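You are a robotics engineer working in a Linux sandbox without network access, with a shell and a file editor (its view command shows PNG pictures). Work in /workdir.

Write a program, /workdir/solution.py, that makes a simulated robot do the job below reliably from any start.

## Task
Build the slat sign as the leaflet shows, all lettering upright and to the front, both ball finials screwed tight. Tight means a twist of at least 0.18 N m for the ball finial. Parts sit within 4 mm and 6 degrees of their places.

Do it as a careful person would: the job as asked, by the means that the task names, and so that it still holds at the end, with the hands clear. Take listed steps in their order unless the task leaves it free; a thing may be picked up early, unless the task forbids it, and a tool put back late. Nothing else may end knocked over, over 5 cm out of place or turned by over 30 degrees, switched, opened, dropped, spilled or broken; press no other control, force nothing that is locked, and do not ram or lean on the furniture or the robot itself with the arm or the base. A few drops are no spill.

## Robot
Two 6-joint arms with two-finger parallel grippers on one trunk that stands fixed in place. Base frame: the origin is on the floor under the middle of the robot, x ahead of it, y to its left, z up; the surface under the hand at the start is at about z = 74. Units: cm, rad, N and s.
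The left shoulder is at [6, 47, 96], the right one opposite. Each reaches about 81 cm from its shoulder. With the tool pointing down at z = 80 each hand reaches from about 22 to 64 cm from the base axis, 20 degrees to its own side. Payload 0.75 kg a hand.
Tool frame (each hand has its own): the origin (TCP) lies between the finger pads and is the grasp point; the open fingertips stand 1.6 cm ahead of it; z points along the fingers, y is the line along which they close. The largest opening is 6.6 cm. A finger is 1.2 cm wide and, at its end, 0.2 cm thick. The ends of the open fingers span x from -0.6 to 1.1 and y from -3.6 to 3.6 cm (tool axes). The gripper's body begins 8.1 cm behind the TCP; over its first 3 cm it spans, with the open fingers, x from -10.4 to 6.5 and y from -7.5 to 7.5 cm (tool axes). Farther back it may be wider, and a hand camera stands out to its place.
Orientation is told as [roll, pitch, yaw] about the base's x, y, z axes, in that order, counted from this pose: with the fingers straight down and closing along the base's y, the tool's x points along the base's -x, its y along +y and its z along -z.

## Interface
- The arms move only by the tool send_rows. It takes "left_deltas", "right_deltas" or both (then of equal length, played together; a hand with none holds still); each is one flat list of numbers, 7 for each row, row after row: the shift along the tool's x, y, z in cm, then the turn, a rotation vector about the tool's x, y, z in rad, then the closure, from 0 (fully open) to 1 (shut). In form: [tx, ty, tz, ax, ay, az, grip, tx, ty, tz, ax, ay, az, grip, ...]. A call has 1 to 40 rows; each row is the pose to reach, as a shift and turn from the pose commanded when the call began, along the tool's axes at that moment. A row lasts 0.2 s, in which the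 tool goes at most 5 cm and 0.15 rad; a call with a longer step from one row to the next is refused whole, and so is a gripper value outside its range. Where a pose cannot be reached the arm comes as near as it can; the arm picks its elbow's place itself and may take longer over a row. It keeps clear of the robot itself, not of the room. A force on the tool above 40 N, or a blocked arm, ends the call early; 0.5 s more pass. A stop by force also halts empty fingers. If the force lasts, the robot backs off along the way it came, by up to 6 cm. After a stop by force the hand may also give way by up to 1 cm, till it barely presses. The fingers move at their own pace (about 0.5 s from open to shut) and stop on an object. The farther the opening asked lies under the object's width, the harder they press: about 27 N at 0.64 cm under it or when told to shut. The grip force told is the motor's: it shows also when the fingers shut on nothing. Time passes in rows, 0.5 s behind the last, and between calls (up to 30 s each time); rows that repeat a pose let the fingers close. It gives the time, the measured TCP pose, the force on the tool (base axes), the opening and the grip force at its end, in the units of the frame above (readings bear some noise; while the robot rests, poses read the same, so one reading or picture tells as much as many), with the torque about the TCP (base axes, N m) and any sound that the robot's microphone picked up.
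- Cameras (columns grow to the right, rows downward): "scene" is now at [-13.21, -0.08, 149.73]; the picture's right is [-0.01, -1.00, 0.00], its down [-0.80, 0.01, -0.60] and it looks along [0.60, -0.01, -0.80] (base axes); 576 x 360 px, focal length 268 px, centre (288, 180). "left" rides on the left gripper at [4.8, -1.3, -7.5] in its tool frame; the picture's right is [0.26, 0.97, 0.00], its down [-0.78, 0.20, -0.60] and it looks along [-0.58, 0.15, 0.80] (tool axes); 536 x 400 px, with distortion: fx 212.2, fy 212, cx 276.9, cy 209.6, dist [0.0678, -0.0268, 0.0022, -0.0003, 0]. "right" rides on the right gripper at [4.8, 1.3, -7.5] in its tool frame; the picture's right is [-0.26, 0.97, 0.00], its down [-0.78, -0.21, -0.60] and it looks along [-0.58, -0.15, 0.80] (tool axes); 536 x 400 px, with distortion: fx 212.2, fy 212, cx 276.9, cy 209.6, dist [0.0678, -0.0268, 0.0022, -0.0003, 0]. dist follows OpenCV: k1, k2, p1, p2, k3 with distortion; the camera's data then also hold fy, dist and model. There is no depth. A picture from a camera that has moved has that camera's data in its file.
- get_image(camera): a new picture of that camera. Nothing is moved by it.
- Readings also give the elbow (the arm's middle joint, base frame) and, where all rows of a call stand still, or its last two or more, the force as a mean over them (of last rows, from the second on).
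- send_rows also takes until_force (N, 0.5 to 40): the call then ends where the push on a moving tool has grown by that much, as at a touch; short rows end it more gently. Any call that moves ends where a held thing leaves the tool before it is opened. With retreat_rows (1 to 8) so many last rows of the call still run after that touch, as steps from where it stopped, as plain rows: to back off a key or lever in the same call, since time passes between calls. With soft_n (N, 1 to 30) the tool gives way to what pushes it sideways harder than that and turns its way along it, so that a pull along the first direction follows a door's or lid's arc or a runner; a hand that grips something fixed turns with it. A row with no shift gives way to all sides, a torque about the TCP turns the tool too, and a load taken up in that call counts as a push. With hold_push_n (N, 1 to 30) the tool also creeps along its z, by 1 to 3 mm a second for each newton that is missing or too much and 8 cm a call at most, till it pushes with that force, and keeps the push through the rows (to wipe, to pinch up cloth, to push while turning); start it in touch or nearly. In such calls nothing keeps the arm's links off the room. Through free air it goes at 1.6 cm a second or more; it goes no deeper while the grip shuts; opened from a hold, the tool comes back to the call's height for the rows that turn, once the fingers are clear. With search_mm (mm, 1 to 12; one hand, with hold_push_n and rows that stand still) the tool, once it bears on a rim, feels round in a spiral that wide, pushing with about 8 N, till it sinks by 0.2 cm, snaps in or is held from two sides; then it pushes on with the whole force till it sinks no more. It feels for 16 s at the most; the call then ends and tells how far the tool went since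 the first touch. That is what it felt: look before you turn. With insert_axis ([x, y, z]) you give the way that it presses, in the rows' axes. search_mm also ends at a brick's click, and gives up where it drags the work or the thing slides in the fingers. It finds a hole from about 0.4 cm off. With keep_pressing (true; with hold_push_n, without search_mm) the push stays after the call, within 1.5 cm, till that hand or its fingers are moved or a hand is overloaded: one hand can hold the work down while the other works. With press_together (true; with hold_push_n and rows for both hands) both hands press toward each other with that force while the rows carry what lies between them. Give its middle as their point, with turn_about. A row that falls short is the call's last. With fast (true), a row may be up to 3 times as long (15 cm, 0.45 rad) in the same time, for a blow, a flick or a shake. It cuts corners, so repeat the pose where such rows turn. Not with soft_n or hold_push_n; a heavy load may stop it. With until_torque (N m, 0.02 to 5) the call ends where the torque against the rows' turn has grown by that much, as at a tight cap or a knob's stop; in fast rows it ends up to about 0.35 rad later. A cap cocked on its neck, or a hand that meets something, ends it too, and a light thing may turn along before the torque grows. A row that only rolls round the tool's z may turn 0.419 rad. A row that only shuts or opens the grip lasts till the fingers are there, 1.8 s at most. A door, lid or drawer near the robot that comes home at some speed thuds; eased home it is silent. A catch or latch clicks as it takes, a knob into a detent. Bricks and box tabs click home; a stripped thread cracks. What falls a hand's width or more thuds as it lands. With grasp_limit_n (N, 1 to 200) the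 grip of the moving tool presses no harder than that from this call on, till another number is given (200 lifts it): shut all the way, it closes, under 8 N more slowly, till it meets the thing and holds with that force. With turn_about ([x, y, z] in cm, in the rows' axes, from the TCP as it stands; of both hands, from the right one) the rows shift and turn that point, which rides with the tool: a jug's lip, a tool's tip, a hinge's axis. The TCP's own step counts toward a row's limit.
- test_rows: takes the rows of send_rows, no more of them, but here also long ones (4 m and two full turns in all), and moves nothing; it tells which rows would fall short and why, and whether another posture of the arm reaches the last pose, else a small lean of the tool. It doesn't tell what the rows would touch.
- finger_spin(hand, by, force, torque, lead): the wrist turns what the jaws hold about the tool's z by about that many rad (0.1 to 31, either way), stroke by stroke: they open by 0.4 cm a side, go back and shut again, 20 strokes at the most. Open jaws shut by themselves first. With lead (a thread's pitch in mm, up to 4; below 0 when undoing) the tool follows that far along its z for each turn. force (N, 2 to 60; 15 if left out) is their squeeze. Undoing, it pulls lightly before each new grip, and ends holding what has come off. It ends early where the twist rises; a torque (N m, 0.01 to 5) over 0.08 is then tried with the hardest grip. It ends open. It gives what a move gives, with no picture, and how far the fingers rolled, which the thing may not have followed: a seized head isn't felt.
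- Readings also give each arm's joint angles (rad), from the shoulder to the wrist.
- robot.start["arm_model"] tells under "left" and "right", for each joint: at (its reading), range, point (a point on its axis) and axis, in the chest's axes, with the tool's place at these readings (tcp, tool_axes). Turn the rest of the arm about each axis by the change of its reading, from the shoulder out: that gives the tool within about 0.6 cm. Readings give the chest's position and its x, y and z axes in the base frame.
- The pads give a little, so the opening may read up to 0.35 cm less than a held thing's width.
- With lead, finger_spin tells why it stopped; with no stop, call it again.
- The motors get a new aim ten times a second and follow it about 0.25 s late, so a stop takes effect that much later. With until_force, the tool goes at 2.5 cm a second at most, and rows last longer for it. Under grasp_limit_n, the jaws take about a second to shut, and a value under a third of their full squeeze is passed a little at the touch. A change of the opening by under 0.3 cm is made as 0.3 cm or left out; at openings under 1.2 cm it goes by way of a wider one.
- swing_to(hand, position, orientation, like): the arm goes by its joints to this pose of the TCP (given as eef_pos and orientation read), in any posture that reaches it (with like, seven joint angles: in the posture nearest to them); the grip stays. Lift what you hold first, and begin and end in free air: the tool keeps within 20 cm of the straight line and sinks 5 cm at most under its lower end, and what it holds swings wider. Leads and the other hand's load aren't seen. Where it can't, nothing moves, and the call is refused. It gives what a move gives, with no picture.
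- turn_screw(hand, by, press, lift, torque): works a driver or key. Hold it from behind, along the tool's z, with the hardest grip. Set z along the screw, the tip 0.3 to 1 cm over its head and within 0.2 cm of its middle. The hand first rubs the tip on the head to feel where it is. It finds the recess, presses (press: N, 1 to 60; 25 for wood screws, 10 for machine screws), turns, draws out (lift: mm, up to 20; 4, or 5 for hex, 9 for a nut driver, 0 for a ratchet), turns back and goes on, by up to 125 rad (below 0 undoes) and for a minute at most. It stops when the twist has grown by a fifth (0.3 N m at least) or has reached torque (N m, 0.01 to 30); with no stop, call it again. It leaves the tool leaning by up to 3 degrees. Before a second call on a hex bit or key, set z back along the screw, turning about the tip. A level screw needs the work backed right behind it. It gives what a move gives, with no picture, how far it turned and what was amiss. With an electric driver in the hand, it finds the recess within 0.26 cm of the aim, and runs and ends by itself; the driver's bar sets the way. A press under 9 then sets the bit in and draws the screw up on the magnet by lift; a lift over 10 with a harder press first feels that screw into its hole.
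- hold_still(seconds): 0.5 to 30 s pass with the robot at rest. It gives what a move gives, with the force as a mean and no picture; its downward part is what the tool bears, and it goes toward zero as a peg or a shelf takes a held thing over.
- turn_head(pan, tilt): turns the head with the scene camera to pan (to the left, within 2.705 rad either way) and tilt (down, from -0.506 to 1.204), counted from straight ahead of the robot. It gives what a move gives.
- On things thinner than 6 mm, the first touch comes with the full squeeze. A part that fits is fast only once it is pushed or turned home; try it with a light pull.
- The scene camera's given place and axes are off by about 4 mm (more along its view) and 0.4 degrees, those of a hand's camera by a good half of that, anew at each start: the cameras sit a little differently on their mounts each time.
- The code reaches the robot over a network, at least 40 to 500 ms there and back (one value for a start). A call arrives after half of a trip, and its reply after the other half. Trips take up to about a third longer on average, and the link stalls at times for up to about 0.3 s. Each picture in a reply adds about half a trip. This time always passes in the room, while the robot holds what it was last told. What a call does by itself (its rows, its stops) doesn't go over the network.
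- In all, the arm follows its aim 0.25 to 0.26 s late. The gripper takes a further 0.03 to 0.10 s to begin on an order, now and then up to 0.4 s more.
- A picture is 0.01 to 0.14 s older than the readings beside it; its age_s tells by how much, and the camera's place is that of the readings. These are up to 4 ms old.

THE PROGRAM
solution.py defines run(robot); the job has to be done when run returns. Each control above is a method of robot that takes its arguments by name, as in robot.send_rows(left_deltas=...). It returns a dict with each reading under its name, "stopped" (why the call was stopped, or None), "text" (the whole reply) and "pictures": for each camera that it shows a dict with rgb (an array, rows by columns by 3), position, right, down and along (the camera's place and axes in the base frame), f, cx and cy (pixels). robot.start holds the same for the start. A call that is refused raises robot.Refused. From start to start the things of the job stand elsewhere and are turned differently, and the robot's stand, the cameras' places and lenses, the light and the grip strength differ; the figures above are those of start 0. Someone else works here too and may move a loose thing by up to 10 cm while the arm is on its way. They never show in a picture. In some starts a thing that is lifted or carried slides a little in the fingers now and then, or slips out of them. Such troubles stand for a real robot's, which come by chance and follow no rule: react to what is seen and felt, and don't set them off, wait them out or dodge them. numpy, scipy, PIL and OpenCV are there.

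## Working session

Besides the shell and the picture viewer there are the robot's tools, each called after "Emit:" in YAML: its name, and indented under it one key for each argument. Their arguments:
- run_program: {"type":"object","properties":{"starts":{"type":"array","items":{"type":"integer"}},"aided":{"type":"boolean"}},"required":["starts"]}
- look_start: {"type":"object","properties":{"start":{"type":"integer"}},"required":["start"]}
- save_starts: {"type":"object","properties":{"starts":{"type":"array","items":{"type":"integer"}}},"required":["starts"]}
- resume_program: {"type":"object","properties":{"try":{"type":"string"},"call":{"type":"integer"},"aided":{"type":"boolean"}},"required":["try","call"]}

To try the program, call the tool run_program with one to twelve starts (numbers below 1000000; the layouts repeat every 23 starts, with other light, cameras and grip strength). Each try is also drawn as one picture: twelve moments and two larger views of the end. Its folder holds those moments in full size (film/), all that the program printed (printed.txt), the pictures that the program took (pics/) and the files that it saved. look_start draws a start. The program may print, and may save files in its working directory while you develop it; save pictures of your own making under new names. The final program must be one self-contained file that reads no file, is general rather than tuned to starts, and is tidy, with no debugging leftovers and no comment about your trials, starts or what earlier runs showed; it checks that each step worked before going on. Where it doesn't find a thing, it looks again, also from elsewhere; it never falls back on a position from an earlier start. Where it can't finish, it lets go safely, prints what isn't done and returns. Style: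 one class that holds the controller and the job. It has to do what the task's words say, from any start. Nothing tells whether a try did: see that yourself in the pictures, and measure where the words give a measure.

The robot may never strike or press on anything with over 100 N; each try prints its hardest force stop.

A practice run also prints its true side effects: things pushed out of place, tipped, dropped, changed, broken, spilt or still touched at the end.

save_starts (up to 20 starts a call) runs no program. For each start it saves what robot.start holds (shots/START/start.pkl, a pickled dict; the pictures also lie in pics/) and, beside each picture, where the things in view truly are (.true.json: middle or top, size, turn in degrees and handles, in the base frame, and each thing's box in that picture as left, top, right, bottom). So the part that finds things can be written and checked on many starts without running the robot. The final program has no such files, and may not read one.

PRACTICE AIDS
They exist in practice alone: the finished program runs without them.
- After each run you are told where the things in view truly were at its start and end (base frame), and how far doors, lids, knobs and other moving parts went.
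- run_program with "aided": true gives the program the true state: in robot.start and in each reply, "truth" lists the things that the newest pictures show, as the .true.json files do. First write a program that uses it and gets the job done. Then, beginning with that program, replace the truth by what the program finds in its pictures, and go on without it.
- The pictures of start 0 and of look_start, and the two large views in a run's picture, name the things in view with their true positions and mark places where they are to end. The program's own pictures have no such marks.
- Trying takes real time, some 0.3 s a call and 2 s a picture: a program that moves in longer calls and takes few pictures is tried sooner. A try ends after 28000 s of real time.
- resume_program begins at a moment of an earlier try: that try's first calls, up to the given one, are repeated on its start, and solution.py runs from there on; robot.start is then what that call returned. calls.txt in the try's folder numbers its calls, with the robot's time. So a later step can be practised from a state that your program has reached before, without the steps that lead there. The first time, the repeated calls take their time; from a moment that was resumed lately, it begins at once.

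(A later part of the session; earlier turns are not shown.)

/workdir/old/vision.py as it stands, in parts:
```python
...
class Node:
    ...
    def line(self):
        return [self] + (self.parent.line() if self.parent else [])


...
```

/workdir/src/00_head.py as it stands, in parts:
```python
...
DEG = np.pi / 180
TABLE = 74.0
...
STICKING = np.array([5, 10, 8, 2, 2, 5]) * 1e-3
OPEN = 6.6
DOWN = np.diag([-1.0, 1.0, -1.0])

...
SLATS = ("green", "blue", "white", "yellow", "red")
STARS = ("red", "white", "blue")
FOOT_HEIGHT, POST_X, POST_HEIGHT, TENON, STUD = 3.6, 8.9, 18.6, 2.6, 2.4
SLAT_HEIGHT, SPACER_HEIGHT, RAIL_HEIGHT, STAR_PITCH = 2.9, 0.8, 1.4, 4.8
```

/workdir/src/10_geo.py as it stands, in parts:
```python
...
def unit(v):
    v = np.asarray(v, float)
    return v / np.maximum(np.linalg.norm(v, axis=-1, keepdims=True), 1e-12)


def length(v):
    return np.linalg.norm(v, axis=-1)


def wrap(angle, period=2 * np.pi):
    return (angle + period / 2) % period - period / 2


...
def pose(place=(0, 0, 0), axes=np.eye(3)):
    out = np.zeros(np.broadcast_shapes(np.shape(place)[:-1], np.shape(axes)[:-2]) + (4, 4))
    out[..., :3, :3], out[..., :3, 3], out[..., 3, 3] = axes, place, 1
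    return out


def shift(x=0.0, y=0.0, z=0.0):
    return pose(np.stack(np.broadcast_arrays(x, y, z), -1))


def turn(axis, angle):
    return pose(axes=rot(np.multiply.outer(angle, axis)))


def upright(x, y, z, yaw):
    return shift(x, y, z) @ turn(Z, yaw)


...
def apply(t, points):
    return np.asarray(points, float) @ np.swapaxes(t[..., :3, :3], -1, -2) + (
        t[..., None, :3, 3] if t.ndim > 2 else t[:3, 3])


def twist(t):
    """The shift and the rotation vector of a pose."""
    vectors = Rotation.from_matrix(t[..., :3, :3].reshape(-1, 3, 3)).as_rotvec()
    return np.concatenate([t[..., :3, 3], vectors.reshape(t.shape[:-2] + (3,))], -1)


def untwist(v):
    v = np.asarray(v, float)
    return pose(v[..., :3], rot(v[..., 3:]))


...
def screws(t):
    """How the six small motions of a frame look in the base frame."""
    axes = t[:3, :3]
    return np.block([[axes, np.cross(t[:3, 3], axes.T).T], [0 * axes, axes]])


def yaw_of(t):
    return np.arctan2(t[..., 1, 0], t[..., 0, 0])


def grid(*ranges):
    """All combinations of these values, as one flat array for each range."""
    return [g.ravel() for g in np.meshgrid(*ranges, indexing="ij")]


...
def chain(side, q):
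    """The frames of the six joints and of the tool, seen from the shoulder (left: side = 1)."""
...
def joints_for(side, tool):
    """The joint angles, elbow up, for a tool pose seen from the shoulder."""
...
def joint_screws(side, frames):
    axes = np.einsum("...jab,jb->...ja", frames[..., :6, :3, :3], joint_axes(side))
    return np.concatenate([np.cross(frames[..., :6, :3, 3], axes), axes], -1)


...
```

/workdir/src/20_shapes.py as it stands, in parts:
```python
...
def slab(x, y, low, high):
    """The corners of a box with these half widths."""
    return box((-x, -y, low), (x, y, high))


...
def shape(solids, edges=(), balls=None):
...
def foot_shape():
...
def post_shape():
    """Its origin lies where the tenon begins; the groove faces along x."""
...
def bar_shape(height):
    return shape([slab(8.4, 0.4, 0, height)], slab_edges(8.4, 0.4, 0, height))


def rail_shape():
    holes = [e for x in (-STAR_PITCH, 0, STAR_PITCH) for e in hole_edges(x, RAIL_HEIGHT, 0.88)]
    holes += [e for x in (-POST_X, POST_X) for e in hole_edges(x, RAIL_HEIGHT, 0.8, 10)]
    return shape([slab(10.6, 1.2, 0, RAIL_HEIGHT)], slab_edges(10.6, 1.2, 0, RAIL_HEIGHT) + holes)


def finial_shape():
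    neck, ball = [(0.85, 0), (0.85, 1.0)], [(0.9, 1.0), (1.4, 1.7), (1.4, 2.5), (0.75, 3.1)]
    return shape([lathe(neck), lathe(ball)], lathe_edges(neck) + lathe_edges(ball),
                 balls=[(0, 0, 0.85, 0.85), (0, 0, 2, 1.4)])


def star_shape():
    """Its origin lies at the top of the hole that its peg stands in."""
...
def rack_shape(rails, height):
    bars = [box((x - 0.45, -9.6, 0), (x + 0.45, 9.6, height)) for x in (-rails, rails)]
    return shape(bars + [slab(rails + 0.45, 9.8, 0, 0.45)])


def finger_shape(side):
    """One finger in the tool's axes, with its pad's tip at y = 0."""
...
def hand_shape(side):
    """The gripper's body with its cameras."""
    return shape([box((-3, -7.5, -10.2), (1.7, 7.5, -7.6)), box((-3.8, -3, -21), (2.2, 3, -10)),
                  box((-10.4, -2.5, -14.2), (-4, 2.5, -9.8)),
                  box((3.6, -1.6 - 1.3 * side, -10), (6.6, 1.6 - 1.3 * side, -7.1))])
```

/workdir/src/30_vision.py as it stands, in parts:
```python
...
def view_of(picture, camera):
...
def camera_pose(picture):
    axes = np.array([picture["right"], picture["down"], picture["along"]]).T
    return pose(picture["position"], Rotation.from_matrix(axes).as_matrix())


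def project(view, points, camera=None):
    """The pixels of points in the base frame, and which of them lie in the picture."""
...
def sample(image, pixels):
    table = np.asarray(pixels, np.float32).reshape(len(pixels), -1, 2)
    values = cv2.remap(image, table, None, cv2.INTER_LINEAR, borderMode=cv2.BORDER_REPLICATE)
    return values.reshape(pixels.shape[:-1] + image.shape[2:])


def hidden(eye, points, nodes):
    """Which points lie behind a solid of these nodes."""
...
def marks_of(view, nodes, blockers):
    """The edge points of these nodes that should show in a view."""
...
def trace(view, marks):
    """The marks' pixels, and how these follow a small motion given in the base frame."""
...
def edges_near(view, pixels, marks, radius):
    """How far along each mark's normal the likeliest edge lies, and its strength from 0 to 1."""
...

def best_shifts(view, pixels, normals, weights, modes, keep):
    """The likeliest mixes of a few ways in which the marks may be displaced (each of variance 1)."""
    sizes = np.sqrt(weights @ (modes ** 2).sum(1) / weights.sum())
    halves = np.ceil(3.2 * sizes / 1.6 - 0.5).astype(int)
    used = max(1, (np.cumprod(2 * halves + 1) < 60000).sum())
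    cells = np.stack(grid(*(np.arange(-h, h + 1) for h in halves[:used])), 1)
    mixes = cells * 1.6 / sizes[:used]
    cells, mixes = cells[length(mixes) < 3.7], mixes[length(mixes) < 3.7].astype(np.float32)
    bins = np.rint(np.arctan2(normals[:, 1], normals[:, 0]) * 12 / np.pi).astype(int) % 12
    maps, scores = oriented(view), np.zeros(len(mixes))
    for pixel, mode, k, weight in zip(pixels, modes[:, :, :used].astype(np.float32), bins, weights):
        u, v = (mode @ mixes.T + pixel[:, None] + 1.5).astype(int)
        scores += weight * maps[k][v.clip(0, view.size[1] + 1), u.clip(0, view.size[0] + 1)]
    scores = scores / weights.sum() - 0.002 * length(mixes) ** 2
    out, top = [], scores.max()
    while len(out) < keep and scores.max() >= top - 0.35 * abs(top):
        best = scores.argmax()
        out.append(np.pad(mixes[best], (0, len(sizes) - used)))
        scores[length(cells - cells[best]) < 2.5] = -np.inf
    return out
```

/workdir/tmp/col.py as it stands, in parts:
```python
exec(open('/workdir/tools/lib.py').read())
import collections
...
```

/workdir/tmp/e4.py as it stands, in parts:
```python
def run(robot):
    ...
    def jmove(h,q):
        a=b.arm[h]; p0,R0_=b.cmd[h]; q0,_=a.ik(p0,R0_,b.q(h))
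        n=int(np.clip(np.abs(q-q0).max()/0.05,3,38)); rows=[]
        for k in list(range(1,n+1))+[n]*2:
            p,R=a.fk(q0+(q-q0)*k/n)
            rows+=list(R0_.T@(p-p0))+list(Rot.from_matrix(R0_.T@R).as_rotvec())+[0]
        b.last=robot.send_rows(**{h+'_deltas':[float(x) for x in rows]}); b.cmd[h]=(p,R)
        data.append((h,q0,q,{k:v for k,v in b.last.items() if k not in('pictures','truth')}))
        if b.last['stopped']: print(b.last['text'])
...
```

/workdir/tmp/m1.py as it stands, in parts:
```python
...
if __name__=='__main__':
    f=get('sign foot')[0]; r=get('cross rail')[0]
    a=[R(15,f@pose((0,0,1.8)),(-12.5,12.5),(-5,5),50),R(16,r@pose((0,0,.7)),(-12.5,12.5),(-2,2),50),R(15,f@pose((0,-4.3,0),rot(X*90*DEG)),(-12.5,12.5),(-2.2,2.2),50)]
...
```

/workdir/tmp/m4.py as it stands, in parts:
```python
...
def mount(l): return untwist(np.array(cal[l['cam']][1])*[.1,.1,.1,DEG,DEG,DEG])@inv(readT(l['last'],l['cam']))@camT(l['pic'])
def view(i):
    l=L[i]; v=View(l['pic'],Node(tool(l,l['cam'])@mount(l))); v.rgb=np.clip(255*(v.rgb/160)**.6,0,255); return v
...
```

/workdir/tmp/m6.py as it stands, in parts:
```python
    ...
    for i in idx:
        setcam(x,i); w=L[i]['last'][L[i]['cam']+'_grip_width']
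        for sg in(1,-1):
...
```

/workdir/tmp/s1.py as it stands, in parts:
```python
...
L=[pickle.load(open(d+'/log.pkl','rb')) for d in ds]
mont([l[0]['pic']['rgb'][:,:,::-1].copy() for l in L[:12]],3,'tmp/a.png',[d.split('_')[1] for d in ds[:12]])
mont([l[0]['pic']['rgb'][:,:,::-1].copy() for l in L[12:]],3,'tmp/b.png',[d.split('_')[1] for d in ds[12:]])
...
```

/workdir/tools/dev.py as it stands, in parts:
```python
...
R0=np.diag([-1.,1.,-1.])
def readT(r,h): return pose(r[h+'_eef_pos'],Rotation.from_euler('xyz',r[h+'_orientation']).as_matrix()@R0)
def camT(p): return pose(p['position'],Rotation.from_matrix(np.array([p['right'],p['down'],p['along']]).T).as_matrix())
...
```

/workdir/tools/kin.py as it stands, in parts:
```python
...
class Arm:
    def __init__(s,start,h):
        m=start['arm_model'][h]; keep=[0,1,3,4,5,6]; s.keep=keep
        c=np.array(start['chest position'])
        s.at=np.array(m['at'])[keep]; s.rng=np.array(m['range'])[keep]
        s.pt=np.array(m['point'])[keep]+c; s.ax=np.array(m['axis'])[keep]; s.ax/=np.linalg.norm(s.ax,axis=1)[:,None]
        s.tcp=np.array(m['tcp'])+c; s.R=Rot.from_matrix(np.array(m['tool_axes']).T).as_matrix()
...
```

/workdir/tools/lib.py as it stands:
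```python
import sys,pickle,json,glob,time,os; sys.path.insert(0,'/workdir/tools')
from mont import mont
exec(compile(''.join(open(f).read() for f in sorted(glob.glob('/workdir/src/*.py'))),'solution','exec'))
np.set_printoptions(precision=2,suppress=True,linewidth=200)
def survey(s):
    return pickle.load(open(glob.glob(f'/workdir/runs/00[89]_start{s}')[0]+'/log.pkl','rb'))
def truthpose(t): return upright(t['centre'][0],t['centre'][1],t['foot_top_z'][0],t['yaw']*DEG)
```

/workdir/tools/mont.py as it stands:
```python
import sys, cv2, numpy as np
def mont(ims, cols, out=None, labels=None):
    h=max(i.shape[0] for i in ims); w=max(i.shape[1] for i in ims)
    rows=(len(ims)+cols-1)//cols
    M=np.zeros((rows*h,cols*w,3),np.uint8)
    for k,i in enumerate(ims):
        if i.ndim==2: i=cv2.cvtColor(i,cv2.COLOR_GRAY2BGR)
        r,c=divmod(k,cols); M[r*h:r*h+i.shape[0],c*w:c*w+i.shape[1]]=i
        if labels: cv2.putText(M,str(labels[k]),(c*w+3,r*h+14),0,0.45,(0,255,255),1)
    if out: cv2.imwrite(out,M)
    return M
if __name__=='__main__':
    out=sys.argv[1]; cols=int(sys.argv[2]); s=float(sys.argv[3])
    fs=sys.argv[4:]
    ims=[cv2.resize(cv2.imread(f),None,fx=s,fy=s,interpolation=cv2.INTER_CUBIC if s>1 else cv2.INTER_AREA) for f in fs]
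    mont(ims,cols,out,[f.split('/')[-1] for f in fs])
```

```bash
cd /workdir && python - <<'E'
import re
s=open('src/00_head.py').read()
s=s.rstrip('\n')+'''

# Colours, as ranges of (brightness, red over green, blue over green), in logs against the table's.
TINTS = {
    "brown": ((-1.3, 0.0, -0.16), (-0.3, 0.28, 0.1)),
    "wood": ((-1.2, -0.05, -0.45), (0.1, 0.25, -0.075)),
    "dark": ((-4, -0.5, -0.35), (-0.62, 0.25, 0.5)),
    "white": ((-0.6, -0.4, 0.05), (1.5, -0.04, 0.34)),
    "red": ((-2.2, 0.33, -0.4), (0.1, 3, 0.5)),
    "green": ((-2.2, -3, -0.45), (0.1, -0.22, 0.15)),
    "blue": ((-2.2, -2, 0.33), (0.2, 0, 3)),
    "yellow": ((-1.4, -0.15, -3), (0.4, 0.22, -0.36)),
}


'''
open('src/00_head.py','w').write(s)
E
cat >> src/30_vision.py <<'E'
def likeness(tints, colours):
    """How well tints match the nearest of these colours, from 0 to 1."""
    margins = [np.minimum(tints - TINTS[c][0], TINTS[c][1] - tints) / (0.3, 0.08, 0.08)
               for c in colours]
    return np.clip(np.array(margins) + 0.5, 0, 1).prod(-1).max(0)


def spots(colour, weight, xs, ys, z):
    """Places on a thing that have a colour (its own if None), or with a weight below 0 have not."""
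    points = np.stack(grid(xs, ys, z), 1)
    return [(point, colour, weight / len(points)) for point in points]


def likely_places(view, probes, middle, reach, yaws, keep):
    """The (match, x, y, yaw) at which coloured spots of a thing on the table match a view best."""
    cell = 0.4
    pad = int(max(length(point[:2]) for point, _, _ in probes) / cell) + 2
    xs, ys = (m + cell * np.arange(-n - pad, n + pad + 1)
              for m, n in zip(middle, (np.array(reach) / cell).astype(int)))
    maps = {}
    for height, colours in {(point[2], colours) for point, colours, _ in probes}:
        pixels, shown = project(view, np.stack(grid(xs, ys, TABLE + height), 1))
        tints = sample(view.tints, pixels.reshape(len(xs), len(ys), 2))
        maps[height, colours] = np.float32(likeness(tints, colours) * shown.reshape(len(xs), -1))
    scores = np.zeros((len(yaws), len(xs) - 2 * pad, len(ys) - 2 * pad), np.float32)
    for score, axes in zip(scores, rot(np.outer(yaws, Z))):
        for point, colours, weight in probes:
            i, j = np.rint(axes @ point / cell)[:2].astype(int) + pad
            score += weight * maps[point[2], colours][i:i + score.shape[0], j:j + score.shape[1]]
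    best, out = scores.max(0) / sum(max(weight, 0) for _, _, weight in probes), []
    for _ in range(keep):
        i, j = np.unravel_index(best.argmax(), best.shape)
        out.append((best[i, j], xs[i + pad], ys[j + pad], yaws[scores[:, i, j].argmax()]))
        best[max(i - 5, 0):i + 6, max(j - 5, 0):j + 6] = -1
    return out


def lineage(node):
    return [node] + lineage(node.parent) if node else []


def among(node, nodes):
    return any(node is other for other in nodes)


E
cat > src/40_frames.py <<'E'
# ---------------------------------------------------------------------------------------------

class SignBuilder:
    """The controller and the job."""

    def __init__(self, robot):
        self.robot = robot
        self.nodes, self.cov = [], np.zeros((0, 0))
        self.random = np.random.default_rng(0)
        self.head = self.add("head")
        self.scene = self.add("scene", sigma=[0.4, 0.4, 0.6] + [0.007] * 3, parent=self.head)
        self.arms = self.left, self.right = self.add_arm("left", 1), self.add_arm("right", -1)
        self.left.other, self.right.other = self.right, self.left
        self.add_room()
        self.add_kit()
        self.read(robot.start)

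    # ----------------------------------------------------------------------------- the frames

    def add(self, name, rest=np.eye(4), sigma=0, parent=None, form=None, **extra):
        """A new frame. It lies within about `sigma` of `rest`, as seen from its parent."""
        node = SimpleNamespace(**{"name": name, "shape": form, "known": True, "probes": [],
                                  "colour": None, "arm": None, **extra})
        node.slot = np.arange(6) + len(self.cov)
        self.cov = np.pad(self.cov, (0, 6))
        self.nodes.append(node)
        self.put(node, rest, sigma, parent)
        return node

    def add_arm(self, name, side):
        arm = SimpleNamespace(
            name=name, side=side, q=np.zeros(6), offsets=np.zeros(6), aim=None, closure=0.0,
            width=OPEN, held=None, lens=None, drag=np.c_[np.zeros(6), STICKING],
            drag_cov=np.tile(np.diag([3e-3, 2e-3]) ** 2, (6, 1, 1)))
        shoulder = self.robot.start["arm_model"][name]["point"][1] + 96 * Z
        arm.base = self.add("base", pose(shoulder), [0.45] * 3 + [0.002] * 3)
        arm.joints = self.add("joints", sigma=np.array([1.5, 1.5, 2, 4, 3, 3]) * DEG,
                              parent=arm.base, arm=arm)
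        arm.hand = self.add("hand", sigma=WOBBLE, parent=arm.joints, form=hand_shape(side))
        arm.mount = self.add("mount", sigma=[0.22] * 3 + [0.005] * 3, parent=arm.hand)
        arm.camera = self.add(name, parent=arm.mount)
        arm.fingers = [self.add("finger", parent=arm.hand, form=finger_shape(s)) for s in (1, -1)]
        arm.links = [self.add("upper arm", form=shape([box((-3, -4, -4), (7, 4, 33))])),
                     self.add("forearm", form=shape([slab(3, 3.2, -3, 33)]))]
        arm.body = [arm.hand, *arm.fingers, *arm.links]
        return arm

    def add_room(self):
        """The table, the robot's platform, and the space kept clear over the other kits."""
        solids = {"table": [box((10, -150, 60), (150, 150, TABLE))],
                  "platform": [box((-40, -60, 60), (18.5, 60, 83.6)),
                               box((-8, 37, 80), (17, 57, 100)), box((-8, -57, 80), (17, -37, 100))],
                  "other kits": [box((36, 34, 70), (100, 120, 80)), box((74, 33, 70), (100, 120, 106)),
                                 box((20, -120, 70), (100, -54, 81)),
                                 box((55, -120, 70), (100, -62, 106))]}
        self.table, self.platform, self.surroundings = (
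            self.add(name, form=shape(parts, balls=[])) for name, parts in solids.items())

    def add_kit(self):
        def loose(name, form, probes=()):
            return self.add(name, form=form, probes=list(probes), known=False)

        def stocked(name, form, probes, holder, places, colour=None):
            return [self.add(name, place, [0.06, 0.04, 0.03, 0.015, 0.004, 0.005], holder, form,
                             probes=probes, colour=colour) for place in places]

        span = np.linspace(-1, 1, 9)
        self.foot = loose("foot", foot_shape(), (
            spots("brown", 1, 10.5 * span, [-3, 0, 3], 3.6)
            + spots("dark", 0.4, [-POST_X, POST_X], 0, 3.6)
            + spots("brown", -0.5, 9 * span, [-6, 6], 3.6)
            + spots("brown", -0.3, [-13, 13], [-2, 2], 3.6)))
        self.label_seen = False
        self.rail = loose("cross rail", rail_shape(), (
            spots("wood", 1, [-10, -7.4, -6.3, -3, -1.8, 1.8, 3, 6.3, 7.4, 10], [-0.6, 0.6], 1.4)
            + spots("dark", 0.6, [-POST_X, -STAR_PITCH, 0, STAR_PITCH, POST_X], 0, 1.4)
            + spots("dark", -0.6, [-6.8, -2.4, 2.4, 6.8], 0, 1.4)
            + spots("wood", -0.8, 9 * span, [-3.2, 3.2], 1.4)
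            + spots("wood", -0.2, [-12.2, 12.2], 0, 1.4)))
        self.post_rack = loose("post rack", shape([slab(7.2, 3, 0, 3.3)]))
        self.posts = stocked(
            "post", post_shape(), spots("wood", 1, 0, 0, [6, 10, 14, 17.5])
            + spots("wood", -0.6, [-3, 3], 0, [10, 17.5]) + spots("wood", -0.3, 0, 0, 23),
            self.post_rack, [upright(-4, 0, 3.3, 0), upright(4, 0, 3.3, np.pi)])
        self.slat_rack = loose("slat rack", rack_shape(6.4, 1.3))
        self.slats = stocked(
            "slat", bar_shape(SLAT_HEIGHT), spots(None, 1, 7.8 * span, 0, 2.8)
            + spots(None, -0.4, [-9.6, 9.6], 0, 2.8),
            self.slat_rack, shift(0, 4.0 * np.arange(-2, 3), 0.5), SLATS)
        self.spacer_rack = loose("spacer rack", rack_shape(5, 1.6))
        self.spacers = stocked(
            "spacer", bar_shape(SPACER_HEIGHT), spots("dark", 1, 7.8 * span, 0, 0.6)
            + spots("dark", -0.8, 7.8 * span[::2], [-1.9, 1.9], 0.6)
            + spots("dark", -0.2, [-9.4, 9.4], 0, 0.6),
            self.spacer_rack, shift(0, 3.9 * np.arange(-2, 3), 1.2))
        self.finials = [loose("finial", finial_shape(), (
            spots("white", 1, [-0.6, 0, 0.6], [-0.6, 0, 0.6], 2.4)
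            + spots("white", -1.5, [-2.4, 2.4], [-1, 1], 2.4)
            + spots("white", -1.5, [-1, 1], [-2.4, 2.4], 2.4))) for _ in range(2)]
        self.star_rack = loose("star rack", shape([slab(8.8, 2.2, 0, 1.8)]))
        self.stars = stocked(
            "star", star_shape(), spots(None, 1, [-0.7, 0, 0.7], 0, [1.5, 2.4])
            + spots(None, -0.8, [-3.3, 3.3], 0, 1.5),
            self.star_rack, shift(7.0 * np.arange(-1, 2), 0, 1.8), STARS)
        sheet = apply(turn(X, -15 * DEG), slab(21, 0.2, 0, 30))
        self.leaflet = loose("leaflet", shape([sheet]), (
            spots("white", 1, 20 * span, 0.3, 1) + spots("white", -1, 20 * span, -1.2, 0)
            + spots("white", -0.5, [-22.5, 22.5], 0.3, 1)))
        self.parts = [self.foot, self.rail, *self.posts, *self.slats, *self.spacers,
                      *self.finials, *self.stars]

    def put(self, node, rest, sigma, parent=None):
        """Gives a frame a new place, and forgets all else about it."""
        node.rest, node.parent = rest, parent
        node.world = (parent.world if parent else np.eye(4)) @ rest
        self.loosen(node, sigma, 0)

    def loosen(self, node, sigma, keep=1.0):
        """Adds doubt about a frame's place, and keeps only a share of the former error."""
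        self.cov[node.slot] *= keep
        self.cov[:, node.slot] *= keep
        self.cov[node.slot, node.slot] += np.square(sigma)

    def hang(self, node, parent, world=None):
        """Hangs a frame on another one, where it is."""
        world = node.world if world is None else world
        change = np.eye(len(self.cov))
        change[node.slot] = np.linalg.solve(screws(world), self.motion(node) - self.motion(parent))
        self.cov = change @ self.cov @ change.T
        node.parent, node.rest = parent, inv(parent.world) @ world if parent else world
        self.refresh()

    def motion(self, node):
        """How a frame moves, in the base frame, with each of the errors."""
        out = np.zeros((6, len(self.cov)))
        for link in lineage(node):
            out[:, link.slot] = link.screws if link.arm else screws(link.world)
        return out

    def doubt(self, node, seen_from=None):
        """The standard errors of a frame along and about its own axes."""
        rows = np.linalg.solve(screws(node.world), self.motion(node) - self.motion(seen_from))
        return np.sqrt(np.abs(np.diag(rows @ self.cov @ rows.T)))

    def refresh(self, errors=None, commit=False):
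        """Works out where all frames lie, with these errors made good."""
        errors = np.zeros(len(self.cov)) if errors is None else errors
        for node, step in zip(self.nodes, untwist(errors.reshape(-1, 6))):
            if node.arm:
                arm, offsets = node.arm, node.arm.offsets + errors[node.slot]
                frames = arm.base.world @ chain(arm.side, arm.q + offsets)
                node.world, node.screws = frames[6], joint_screws(arm.side, frames).T
                arm.links[0].rest, arm.links[1].rest = frames[1:3]
                arm.offsets = offsets if commit else arm.offsets
            else:
                local = node.rest @ step
                node.world = node.parent.world @ local if node.parent else local
                node.rest = local if commit else node.rest

    def things(self, but=()):
        """All solid frames whose place is known."""
        return [node for node in self.nodes if node.shape and not among(node, but)
                and all(link.known for link in lineage(node))]

    def children(self, node):
        return [other for other in self.nodes if other.parent is node]

E
cat > src/45_look.py <<'E'
    # -------------------------------------------------------------------------------- looking

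    def read(self, reply):
        """Takes over the readings of a reply."""
        self.reply = reply
        for arm in self.arms:
            axes = Rotation.from_euler("xyz", reply[arm.name + "_orientation"]).as_matrix() @ DOWN
            tool = pose(reply[arm.name + "_eef_pos"], axes)
            if arm.lens is None:
                picture = reply["pictures"][arm.name]
                arm.lens = arm.mount.rest = inv(tool) @ camera_pose(picture)
                arm.view, arm.shoulder = view_of(picture, arm.camera), arm.base.rest
            arm.width = reply[arm.name + "_grip_width"]
            arm.fingers[0].rest, arm.fingers[1].rest = shift(y=np.array([0.5, -0.5]) * arm.width)
            self.moved(arm, tool)
        self.refresh()

    def moved(self, arm, tool):
        q = joints_for(arm.side, inv(arm.shoulder) @ tool)
        keep = np.exp(-length(q - arm.q) / 0.7)
        arm.hand.rest = untwist(keep * twist(arm.hand.rest))
        self.loosen(arm.hand, WOBBLE * np.sqrt(1 - keep ** 2), keep)
        arm.q = q

    def picture(self, arm=None):
        """A new view from a hand's camera, or else from the head's."""
        name = arm.name if arm else "scene"
        picture = self.robot.get_image(camera=name)["pictures"][name]
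        if arm:
            self.moved(arm, camera_pose(picture) @ inv(arm.lens))
            self.put(arm.camera, np.eye(4), [0.008] * 3 + [0.0005] * 3, arm.mount)
        else:
            self.head.rest = camera_pose(picture)
        self.refresh()
        return view_of(picture, arm.camera if arm else self.scene)

    def blockers(self):
        return self.things(but=[self.table, self.surroundings])

    def tint(self, view):
        """Gives a view its colours, taken against the bare table's."""
        if view.tints is None:
            points = np.stack(grid(np.arange(20, 70, 1.5), np.arange(-50, 34, 1.5), TABLE), 1)
            pixels, shown = project(view, points)
            shown[shown] = ~hidden(view.camera.world[:3, 3], points[shown], self.blockers())
            pixels = pixels[shown] if shown.sum() > 20 else pixels
            logs = np.log((view.image + 8) / (np.median(sample(view.image, pixels), 0) + 8))
            view.tints = np.float32(logs @ np.array([[1 / 3, 1, 0], [1 / 3, -1, -1], [1 / 3, 0, 1]]))

    def colour_at(self, view, points, colours):
        """How much the points that show look like each colour; None if few show."""
        self.tint(view)
        pixels, shown = project(view, points)
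        shown &= ~hidden(view.camera.world[:3, 3], points, self.blockers())
        if shown.sum() < max(2, len(points) / 4):
            return None
        tints = sample(view.tints, pixels[shown])
        return np.array([likeness(tints, [colour]).mean() for colour in colours])

    def motions(self, view, nodes):
        """The errors that bear on a view of these nodes, and how each node moves with them."""
        motions = np.array([self.motion(node) for node in nodes]) - self.motion(view.camera)
        used = np.flatnonzero((np.abs(motions).max((0, 1)) > 1e-9) & (self.cov.diagonal() > 0))
        return used, motions[:, :, used]

    def guesses(self, view, nodes):
        """A few sets of errors that lay the nodes' edges near those in the picture."""
        marks = marks_of(view, nodes, self.blockers())
        if marks.weights.sum() < 3:
            return []
        used, motions = self.motions(view, nodes)
        pixels, rows = trace(view, marks)
        pick = np.searchsorted(np.cumsum(marks.weights), np.linspace(0.002, 0.998, 300)
                               * marks.weights.sum())
        variances, axes = np.linalg.eigh(self.cov[np.ix_(used, used)])
        scales = np.sqrt(variances.clip(1e-14))
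        moves = rows[pick] @ motions[marks.owner[pick]] @ (axes * scales)
        ways = np.linalg.svd(moves.reshape(-1, len(used)), full_matrices=False)[2][:5].T
        mixes = best_shifts(view, pixels[pick], marks.normals[pick], moves @ ways)
        return [self.cov[:, used] @ (axes / scales) @ ways @ mix for mix in mixes]

    def fit(self, view, nodes, errors, radii=(3.5, 2.5, 2, 1.5)):
        """Refines errors till the nodes' edges lie on the picture's. Nothing is taken over yet."""
        self.refresh(errors)
        marks = marks_of(view, nodes, self.blockers())
        if not len(marks.owner):
            return None
        shown = np.bincount(marks.owner, marks.weights, len(nodes))
        weights = marks.weights / (1 + shown / 60)[marks.owner] / 0.7 ** 2
        used, motions = self.motions(view, nodes)
        cov, motions = self.cov[np.ix_(used, used)], motions[marks.owner]
        for radius in radii:
            pixels, rows = trace(view, marks)
            rows = np.einsum("nk,nka,nam->nm", marks.normals, rows, motions, optimize=True)
            miss, strength = edges_near(view, pixels, marks, radius)
            goal = miss + rows @ errors[used]
            for _ in range(4):
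                trust = weights * strength / (1 + (miss / (0.45 * radius)) ** 2) ** 2
                gain = rows.T @ (rows * trust[:, None])
                pull = np.linalg.solve(np.eye(len(used)) + gain @ cov, rows.T @ (goal * trust))
                miss = goal - rows @ (cov @ pull)
            errors = self.cov[:, used] @ pull
            self.refresh(errors)
        agreed = np.bincount(marks.owner, marks.weights * strength * np.exp(-(miss / 0.9) ** 2),
                             len(nodes))
        surprise = pull @ cov @ pull
        return SimpleNamespace(errors=errors, used=used, gain=gain, shown=shown, surprise=surprise,
                               shares=agreed / np.maximum(shown, 1e-9),
                               merit=(agreed.sum() - 0.15 * surprise) / (shown.sum() + 5))

    def best_fit(self, view, nodes):
        fits = [self.fit(view, nodes, errors) for errors in self.guesses(view, nodes)]
        self.refresh()
        return max(filter(None, fits), key=lambda fit: fit.merit, default=None)

    def observe(self, view, nodes):
        """Corrects all frames by what a view shows of these nodes; returns those that it confirms."""
        fit = self.best_fit(view, nodes)
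        if not fit or fit.surprise > 60:
            return []
        nodes = [n for n, shown, share in zip(nodes, fit.shown, fit.shares)
                 if shown > 5 and share > 0.42]
        fit = nodes and self.fit(view, nodes, fit.errors, (2, 1.5))
        if not fit:
            self.refresh()
            return []
        across = self.cov[:, fit.used]
        self.cov = self.cov - across @ np.linalg.solve(
            np.eye(len(fit.used)) + fit.gain @ across[fit.used], fit.gain @ across.T)
        self.cov = (self.cov + self.cov.T) / 2
        self.refresh(fit.errors, commit=True)
        return nodes

    def find(self, view, thing, reach=None):
        """Searches a view for a thing on the table: all over, or this far round its last place."""
        self.tint(view)
        members = [thing] + self.children(thing)
        probes = [(apply(inv(thing.world) @ member.world, point).round(2),
                   (colour,) if colour else member.colour, weight)
                  for member in members for point, colour, weight in member.probes]
        outlined = [member for member in members if len(member.shape.edges)]
        area = (thing.world[:2, 3], (reach, reach)) if reach else ((52, -6), (32, 42))
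        yaws = np.zeros(1) if among(thing, self.finials) else np.arange(-180, 0, 3) * DEG
        if thing.known and (len(members) > 1 or thing is self.foot):
            yaws = yaw_of(thing.world) + np.arange(-90, 90, 3) * DEG
        former, options = (thing.rest, thing.known, self.cov.copy()), []
        others = [other for other in self.blockers() if not among(other, members)
                  and not any(among(other, arm.body) for arm in self.arms)]
        for match, x, y, yaw in likely_places(view, probes, *area, yaws, 8):
            place = upright(x, y, TABLE, yaw)
            taken = gaps(apply(place, thing.shape.balls[:, :3]) + Z, others).min() < 0
            if match > 0.25 and not taken and len(options) < 3:
                self.lay(thing, place, 0.5)
                if thing is self.foot:
                    self.read_label(view, trial=True)
                fit = self.best_fit(view, outlined) if outlined else None
                options.append((match + (fit.merit if fit else 0), thing.rest))
        if options:
            self.lay(thing, max(options, key=lambda option: option[0])[1], 0.5)
            if not outlined or self.observe(view, outlined):
                return True
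        thing.rest, thing.known, self.cov = former
        self.refresh()
        return False

    def lay(self, thing, place, sigma):
        """Takes a thing to stand on the table, near this place."""
        spin = 0 if among(thing, self.finials) else sigma / 12
        self.put(thing, place, [sigma, sigma, 0.01, 0.001, 0.0005, spin])
        thing.known = True
        self.refresh()

    def read_label(self, view, trial=False):
        """Turns the foot's frame so that the label is at its front, if a long side shows."""
        foot = self.foot
        side = np.sign(apply(inv(foot.world), view.camera.world[:3, 3])[1])
        points = apply(foot.world, np.stack(grid(np.linspace(-6, 6, 13), 4.3 * side, [1.3, 2.3]), 1))
        squarely = unit(view.camera.world[:3, 3] - points.mean(0)) @ foot.world[:3, 1] * side
        colours = self.colour_at(view, points, ["white", "brown", "dark"])
        if self.label_seen or colours is None or squarely < 0.2:
            return
        labelled = colours[0] > 0.25
        if labelled == (side > 0):
            self.hang(foot, None, foot.world @ turn(Z, np.pi))
        sure = colours[0] > 0.4 if labelled else colours[0] < 0.05 and colours[1:].max() > 0.6
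        self.label_seen = sure and squarely > 0.3 and not trial

    def name_colours(self, view, parts, colours):
        """Tells coloured parts apart, and lists them in the order of these colours."""
        matches = [self.colour_at(view, apply(part.world, [point + 0.1 * Z * (part.name == "slat")
                                                           - 0.4 * Y * (part.name == "star")
                                                           for point, _, w in part.probes if w > 0]),
                                  colours) for part in parts]
        if any(match is None for match in matches):
            return False
        _, order = linear_sum_assignment(np.transpose(matches), maximize=True)
        found = sorted(matches[i][k] for k, i in enumerate(order))
        if found[1] < 0.3:
            return False
        parts[:] = [parts[i] for i in order]
        for part, colour in zip(parts, colours):
            part.colour, part.name = (colour,), f"{colour} {part.name}"
        return True

E
python - <<'E'
s=open('/workdir/src/30_vision.py').read()
s=s.replace('''def best_shifts(view, pixels, normals, weights, modes, keep):''','''def best_shifts(view, pixels, normals, modes, keep=3):''')
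s=s.replace('''sizes = np.sqrt(weights @ (modes ** 2).sum(1) / weights.sum())''','''sizes = np.sqrt((modes ** 2).sum(1).mean(0)) + 1e-6''')
s=s.replace('''    for pixel, mode, k, weight in zip(pixels, modes[:, :, :used].astype(np.float32), bins, weights):''','''    for pixel, mode, k in zip(pixels, modes[:, :, :used].astype(np.float32), bins):''')
s=s.replace("scores += weight * maps[k]","scores += maps[k]").replace("scores / weights.sum() - 0.002","scores / len(pixels) - 0.002")
s=s.replace('''def lineage(node):''','''def gaps(points, nodes):
    """About how far each point is from the nearest solid of these nodes; below 0 inside."""
    flat = points.reshape(-1, 3).astype(np.float32)
    out = np.full(len(flat), FAR, np.float32)
    for node in nodes:
        form, back = node.shape, inv(node.world).astype(np.float32)
        near = length(flat - apply(node.world, form.middle).astype(np.float32)) < form.radius + FAR
        if near.any():
            planes = form.planes.astype(np.float32) @ back
            heights = planes[:, :3] @ flat[near].T + planes[:, 3:]
            solids = np.split(heights, np.cumsum(form.counts[:-1]))
            out[near] = np.minimum(out[near], np.min([s.max(0) for s in solids], 0))
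    return out.reshape(points.shape[:-1])


def lineage(node):''')
open('/workdir/src/30_vision.py','w').write(s)
s=open('/workdir/src/00_head.py').read()
s=s.replace("OPEN = 6.6\n","WOBBLE = np.array([0.07] * 3 + [0.003] * 3)\nOPEN = 6.6\nFAR = 10.0\n")
open('/workdir/src/00_head.py','w').write(s)
E
cat >> tools/lib.py <<'E'
class Replay:
    def __init__(s,start): s.start=start; s.pic=None
    def get_image(s,camera): return {'pictures':{camera:s.pic}}
def overlay(b,v,nodes,s=2,crop=None,flip=False,col=(255,255,0)):
    im=cv2.resize(v.rgb[:,:,::-1].astype(np.uint8),None,fx=s,fy=s,interpolation=cv2.INTER_CUBIC)
    nodes=[n for n in nodes if len(n.shape.edges) and all(l.known for l in lineage(n))]
    m=marks_of(v,nodes,b.blockers())
    if len(m.owner):
        for p in trace(v,m)[0]: cv2.circle(im,tuple((((p+.5)*s-.5)*16).astype(int)),6,col,-1,cv2.LINE_AA,4)
    if crop is not None:
        x0,y0,x1,y1=[int(c*s) for c in crop]; im=im[max(y0,0):y1,max(x0,0):x1]
    return im[::-1,::-1].copy() if flip else im
def wire(b,v,nodes,im,s=1,col=(0,255,0)):
    for n in nodes:
        P=n.shape.points
        for k in range(0,len(P)-7,8):
            B=apply(n.world,P[k:k+8])
            for i,j in [(0,1),(0,2),(0,4),(1,3),(1,5),(2,3),(2,6),(3,7),(4,5),(4,6),(5,7),(6,7)]:
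                px,ok=project(v,np.linspace(B[i],B[j],30))
                for a,c,o in zip(px,px[1:],ok&np.roll(ok,-1)):
                    if o: cv2.line(im,tuple((((a+.5)*s-.5)*16).astype(int)),tuple((((c+.5)*s-.5)*16).astype(int)),col,1,cv2.LINE_AA,4)
    return im
def from_survey(s):
    L=survey(s); st=dict(L[0]['last']); s0=pickle.load(open('/workdir/shots/0/start.pkl','rb'))
    R=Replay(s0); b=SignBuilder(R); b.read(L[0]['last']); R.pic=L[0]['pic']
    return b,b.picture(),L[0]['reply']['truth']
E
cat > tmp/det.py <<'E'
exec(open('/workdir/tools/lib.py').read())
ims=[]
for s in eval(sys.argv[1]):
    t0=time.time(); b,v,tr=from_survey(s); r={}
    for th in [b.spacer_rack,b.slat_rack,b.foot,b.post_rack,b.star_rack,b.leaflet,b.rail,*b.finials]:
        if not b.find(v,th): print('   NOT FOUND',th.name)
    b.read_label(v)
    ok=b.name_colours(v,b.slats,SLATS),b.name_colours(v,b.stars,STARS)
    e=[]
    for t in tr:
        c=[p for p in b.parts if p.name.split()[-1] in t['name'] and (p.name in t['name'] or t['name'].split()[0] not in SLATS)]
        if not c: e.append(f"{t['name']}:none"); continue
        p=min(c,key=lambda p:length(p.world[:2,3]-t['centre'][:2])); d=p.world[:2,3]-t['centre'][:2]
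        dy=wrap(yaw_of(p.world)-t['yaw']*DEG,2*np.pi if 'foot' in t['name'] else np.pi)/DEG
        if length(d)>1.2 or abs(dy)>4: e.append(f"{t['name']}:{d} {dy:.0f}")
    print(s,f'{time.time()-t0:.1f}s',ok,'label',b.label_seen,e,'leaflet',b.leaflet.world[:2,3],(yaw_of(b.leaflet.world)/DEG).round(),'fin',[f.world[:2,3].round() for f in b.finials])
    im=overlay(b,v,b.parts,3); wire(b,v,[b.leaflet,b.post_rack,b.star_rack],im,3); ims.append(im[200:840,560:1340])
mont(ims[:6],2,'tmp/a.png')
E
python tmp/det.py "range(24,47)"
```

```text
24 1.9s (True, True) label True ['grooved post:[-1.53 -0.11] 1', 'grooved post:[-1.29  0.01] 1', 'red star:[-0.33  0.1 ] -5', 'white star:[-0.99  0.13] -5'] leaflet [ 70.8 -16.8] -90.0 fin [array([ 45., -19.]), array([34., -9.])]
25 1.9s (True, True) label False ['sign foot:[-1.31  0.57] -0', 'grooved post:[-1.14  0.57] -24', 'grooved post:[-4.36  0.1 ] -24', 'spacer strip:[-1.45  0.79] -1', 'green slat:[-1.28  0.69] -0', 'spacer strip:[-1.46  0.82] -1', 'blue slat:[-1.23  0.7 ] -0', 'spacer strip:[-1.47  0.76] -1', 'white slat:[-1.23  0.65] -0', 'spacer strip:[-1.48  0.8 ] -1', 'yellow slat:[-1.28  0.66] -0', 'spacer strip:[-1.49  0.74] -1', 'red slat:[-1.23  0.62] -0', 'cross rail:[-1.25  0.65] -1', 'red star:[-1.57  0.79] 0', 'white star:[-1.47  0.72] 0'] leaflet [ 70.4 -15.2] -90.0 fin [array([37., -0.]), array([ 40., -14.])]
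26 1.9s (True, True) label True ['sign foot:[-1.52 -0.6 ] 0', 'grooved post:[-2.89 -0.95] -1', 'grooved post:[-3.01 -0.84] -1', 'spacer strip:[-1.31 -0.5 ] 1', 'green slat:[-1.76 -0.64] 0', 'spacer strip:[-1.3  -0.51] 1', 'blue slat:[-1.71 -0.77] 0', 'spacer strip:[-1.38 -0.41] 1', 'white slat:[-1.66 -0.63] 0', 'spacer strip:[-1.37 -0.42] 1', 'yellow slat:[-1.72 -0.76] 0', 'spacer strip:[-1.35 -0.32] 1', 'red slat:[-1.74 -0.75] 0', 'cross rail:[-1.37 -0.64] 1', 'red star:[-1.18 -0.46] 1'] leaflet [ 68.8 -11.2] -90.0 fin [array([39., 13.]), array([39.,  3.])]
27 1.9s (True, True) label False ['sign foot:[-1.23  0.39] -180', 'grooved post:[-3.18  0.  ] 14', 'grooved post:[-1.3   0.25] 14', 'spacer strip:[-1.26  0.37] 0', 'spacer strip:[-1.21  0.41] 0', 'blue slat:[-1.2   0.05] 0', 'spacer strip:[-1.16  0.44] 0', 'white slat:[-1.21  0.14] 0', 'spacer strip:[-1.21  0.47] 0', 'yellow slat:[-1.23  0.1 ] 0', 'spacer strip:[-1.16  0.5 ] 0', 'cross rail:[-1.23  0.09] -0', 'red star:[-1.18  0.22] 1'] leaflet [ 70.4 -17.2] -90.0 fin [array([41., -1.]), array([ 39., -12.])]
28 1.9s (False, True) label False ['sign foot:[ 0.73 -0.41] 179'] leaflet [70.4 -7.2] -90.0 fin [array([39.,  5.]), array([45.,  6.])]
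29 2.0s (True, False) label True ['sign foot:[-1.23 -0.71] -0', 'grooved post:[-1.08 -0.7 ] -15', 'grooved post:[-3.01 -0.97] -15', 'spacer strip:[-1.21 -0.77] 1', 'green slat:[-1.17 -0.69] -0', 'spacer strip:[-1.23 -0.79] 1', 'blue slat:[-1.16 -0.56] -0', 'spacer strip:[-1.26 -0.71] 1', 'white slat:[-1.17 -0.67] -0', 'spacer strip:[-1.28 -0.74] 1', 'yellow slat:[-1.17 -0.63] -0', 'spacer strip:[-1.2  -0.66] 1', 'red slat:[-1.16 -0.62] -0', 'cross rail:[-1.21 -0.81] -0', 'red star:[-20.83  62.51] -52', 'white star:[-20.73  69.51] -52'] leaflet [ 70.4 -23.6] -90.0 fin [array([51., -0.]), array([38., -6.])]
   NOT FOUND cross rail
30 1.8s (True, False) label False ['grooved post:[-0.77 -0.96] -10', 'grooved post:[-2.08 -1.61] -10', 'spacer strip:[-1.23 -0.35] -1', 'spacer strip:[-1.2  -0.39] -1', 'spacer strip:[-1.15 -0.52] -1', 'spacer strip:[-1.21 -0.55] -1', 'spacer strip:[-1.18 -0.58] -1', 'cross rail:[-28.2  12.8] 54', 'red star:[-14.66  62.25] -39', 'white star:[-14.46  69.15] -39'] leaflet [ 70.  -20.8] -90.0 fin [array([ 40., -10.]), array([ 38., -19.])]
   NOT FOUND cross rail
31 1.9s (True, False) label False ['grooved post:[-3.41 -0.37] 16', 'grooved post:[-1.22  0.08] 16', 'cross rail:[-23.4  -9.7] 89', 'red star:[-17.34  64.44] -36', 'white star:[-15.24  71.04] -36'] leaflet [ 69.2 -21.2] -87.0 fin [array([ 38., -22.]), array([ 45., -13.])]
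32 1.9s (True, True) label True ['grooved post:[0.47 1.15] -3', 'grooved post:[0.12 1.31] -3'] leaflet [ 68.4 -23.2] -90.0 fin [array([39., -4.]), array([60., 31.])]
33 1.9s (True, True) label True ['grooved post:[-1.66 -0.7 ] -7', 'grooved post:[-2.73 -0.85] -8'] leaflet [ 68.8 -16.8] -87.0 fin [array([ 38., -12.]), array([45.,  2.])]
34 2.0s (True, False) label True ['grooved post:[-2.   -0.54] -2', 'grooved post:[-2.22 -0.58] -2', 'green slat:[-1.27 -0.6 ] 0', 'blue slat:[-1.25 -0.72] 0', 'white slat:[-1.27 -0.5 ] 0', 'yellow slat:[-1.25 -0.61] 0', 'red slat:[-1.26 -0.61] 0', 'cross rail:[-1.14 -0.72] 1', 'red star:[-25.46  62.97] -39', 'white star:[-26.26  69.87] -39'] leaflet [ 68.4 -17.2] -90.0 fin [array([48., -7.]), array([42., -9.])]
   NOT FOUND finial
   NOT FOUND finial
35 1.9s (True, True) label False [] leaflet [ 70.  -12.4] -84.0 fin [array([0., 0.]), array([0., 0.])]
36 2.0s (True, True) label True ['grooved post:[-1.07  0.75] -2', 'grooved post:[-1.33  0.89] -2', 'spacer strip:[-0.56  1.29] 0', 'spacer strip:[-0.54  1.32] 0', 'spacer strip:[-0.63  1.24] 0', 'spacer strip:[-0.61  1.27] 0', 'spacer strip:[-0.59  1.29] 0', 'red star:[-0.86  1.22] -2', 'white star:[-1.08  1.12] -2'] leaflet [ 68.4 -18. ] -93.0 fin [array([39., -1.]), array([45., -8.])]
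37 1.8s (True, True) label True ['sign foot:[-1.31  0.13] -1', 'grooved post:[-0.99  0.14] -16', 'grooved post:[-2.99 -0.94] -16', 'spacer strip:[-1.71  0.52] -1', 'spacer strip:[-1.72  0.52] -1', 'spacer strip:[-1.72  0.42] -0', 'spacer strip:[-1.72  0.42] -1', 'spacer strip:[-1.72  0.42] -1', 'cross rail:[-1.18  0.44] -0', 'red star:[-1.77  0.38] 2', 'white star:[-1.61  0.27] 2'] leaflet [ 69.2 -11.2] -90.0 fin [array([35.,  2.]), array([42.,  6.])]
38 1.7s (True, True) label True ['grooved post:[-2.2  -0.19] 17', 'grooved post:[ 0.14 -0.59] 17'] leaflet [ 69.6 -16. ] -90.0 fin [array([45., -9.]), array([ 42., -15.])]
39 1.6s (True, True) label True ['grooved post:[-2.97 -1.34] 4', 'grooved post:[-2.46 -1.02] 4', 'spacer strip:[-1.24 -0.18] -0', 'green slat:[-0.95 -0.94] -2', 'spacer strip:[-1.26 -0.2 ] -0', 'spacer strip:[-1.25 -0.22] -0', 'white slat:[-0.87 -1.12] -2', 'spacer strip:[-1.26 -0.34] -0', 'yellow slat:[-1.   -0.68] -2', 'spacer strip:[-1.26 -0.36] -0', 'red slat:[-0.94 -0.76] -2', 'red star:[-1.43 -0.28] 0', 'white star:[-1.35 -0.38] 0'] leaflet [ 68.8 -18.8] -90.0 fin [array([ 45., -13.]), array([38., -8.])]
40 1.7s (True, True) label True ['grooved post:[-2.5  -0.72] -5', 'grooved post:[-3.08 -0.59] -5'] leaflet [ 70.4 -17.6] -90.0 fin [array([ 40., -17.]), array([40., -6.])]
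41 2.0s (True, True) label True ['sign foot:[-1.42  0.42] -0', 'grooved post:[-3.26 -0.25] -8', 'grooved post:[-4.46 -0.33] -8', 'spacer strip:[-1.77  0.72] -0', 'green slat:[-1.44  0.29] -0', 'spacer strip:[-1.86  0.76] -0', 'blue slat:[-1.44  0.36] -0', 'spacer strip:[-1.84  0.69] -0', 'white slat:[-1.43  0.36] -0', 'spacer strip:[-1.82  0.73] -0', 'yellow slat:[-1.42  0.34] -0', 'spacer strip:[-1.79  0.67] -0', 'red slat:[-1.44  0.31] -0', 'cross rail:[-1.54  0.49] 0', 'red star:[-1.9   0.75] -1', 'white star:[-2.02  0.65] -1'] leaflet [ 67.6 -13.2] -93.0 fin [array([52.,  2.]), array([36., -6.])]
42 1.9s (True, True) label True ['grooved post:[-2.14 -0.61] 7', 'grooved post:[-1.08 -0.54] 7', 'red star:[-0.59 -0.25] -5', 'white star:[-1.12 -0.19] -5'] leaflet [ 70.8 -17.2] -90.0 fin [array([60., 32.]), array([54., 10.])]
43 1.9s (True, True) label True ['grooved post:[-0.56 -0.07] -36', 'grooved post:[-5.45 -1.1 ] -36', 'white star:[-1.23  0.21] -0'] leaflet [ 67.6 -12. ] -90.0 fin [array([ 40., -10.]), array([41., -2.])]
44 2.0s (True, True) label True ['grooved post:[-0.04 -0.03] -9', 'grooved post:[-1.29 -0.38] -9'] leaflet [68.4 -3.6] -90.0 fin [array([40.,  8.]), array([38.,  3.])]
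45 1.9s (True, True) label True ['grooved post:[-1.06 -1.92] -10', 'grooved post:[-2.51 -1.9 ] -10'] leaflet [70.4 -9.2] -90.0 fin [array([46.,  5.]), array([46., -5.])]
46 1.9s (True, True) label True ['grooved post:[-0.63 -0.01] -15', 'grooved post:[-2.66 -0.12] -15'] leaflet [ 72.  -17.6] -87.0 fin [array([ 40., -15.]), array([41., -5.])]
```

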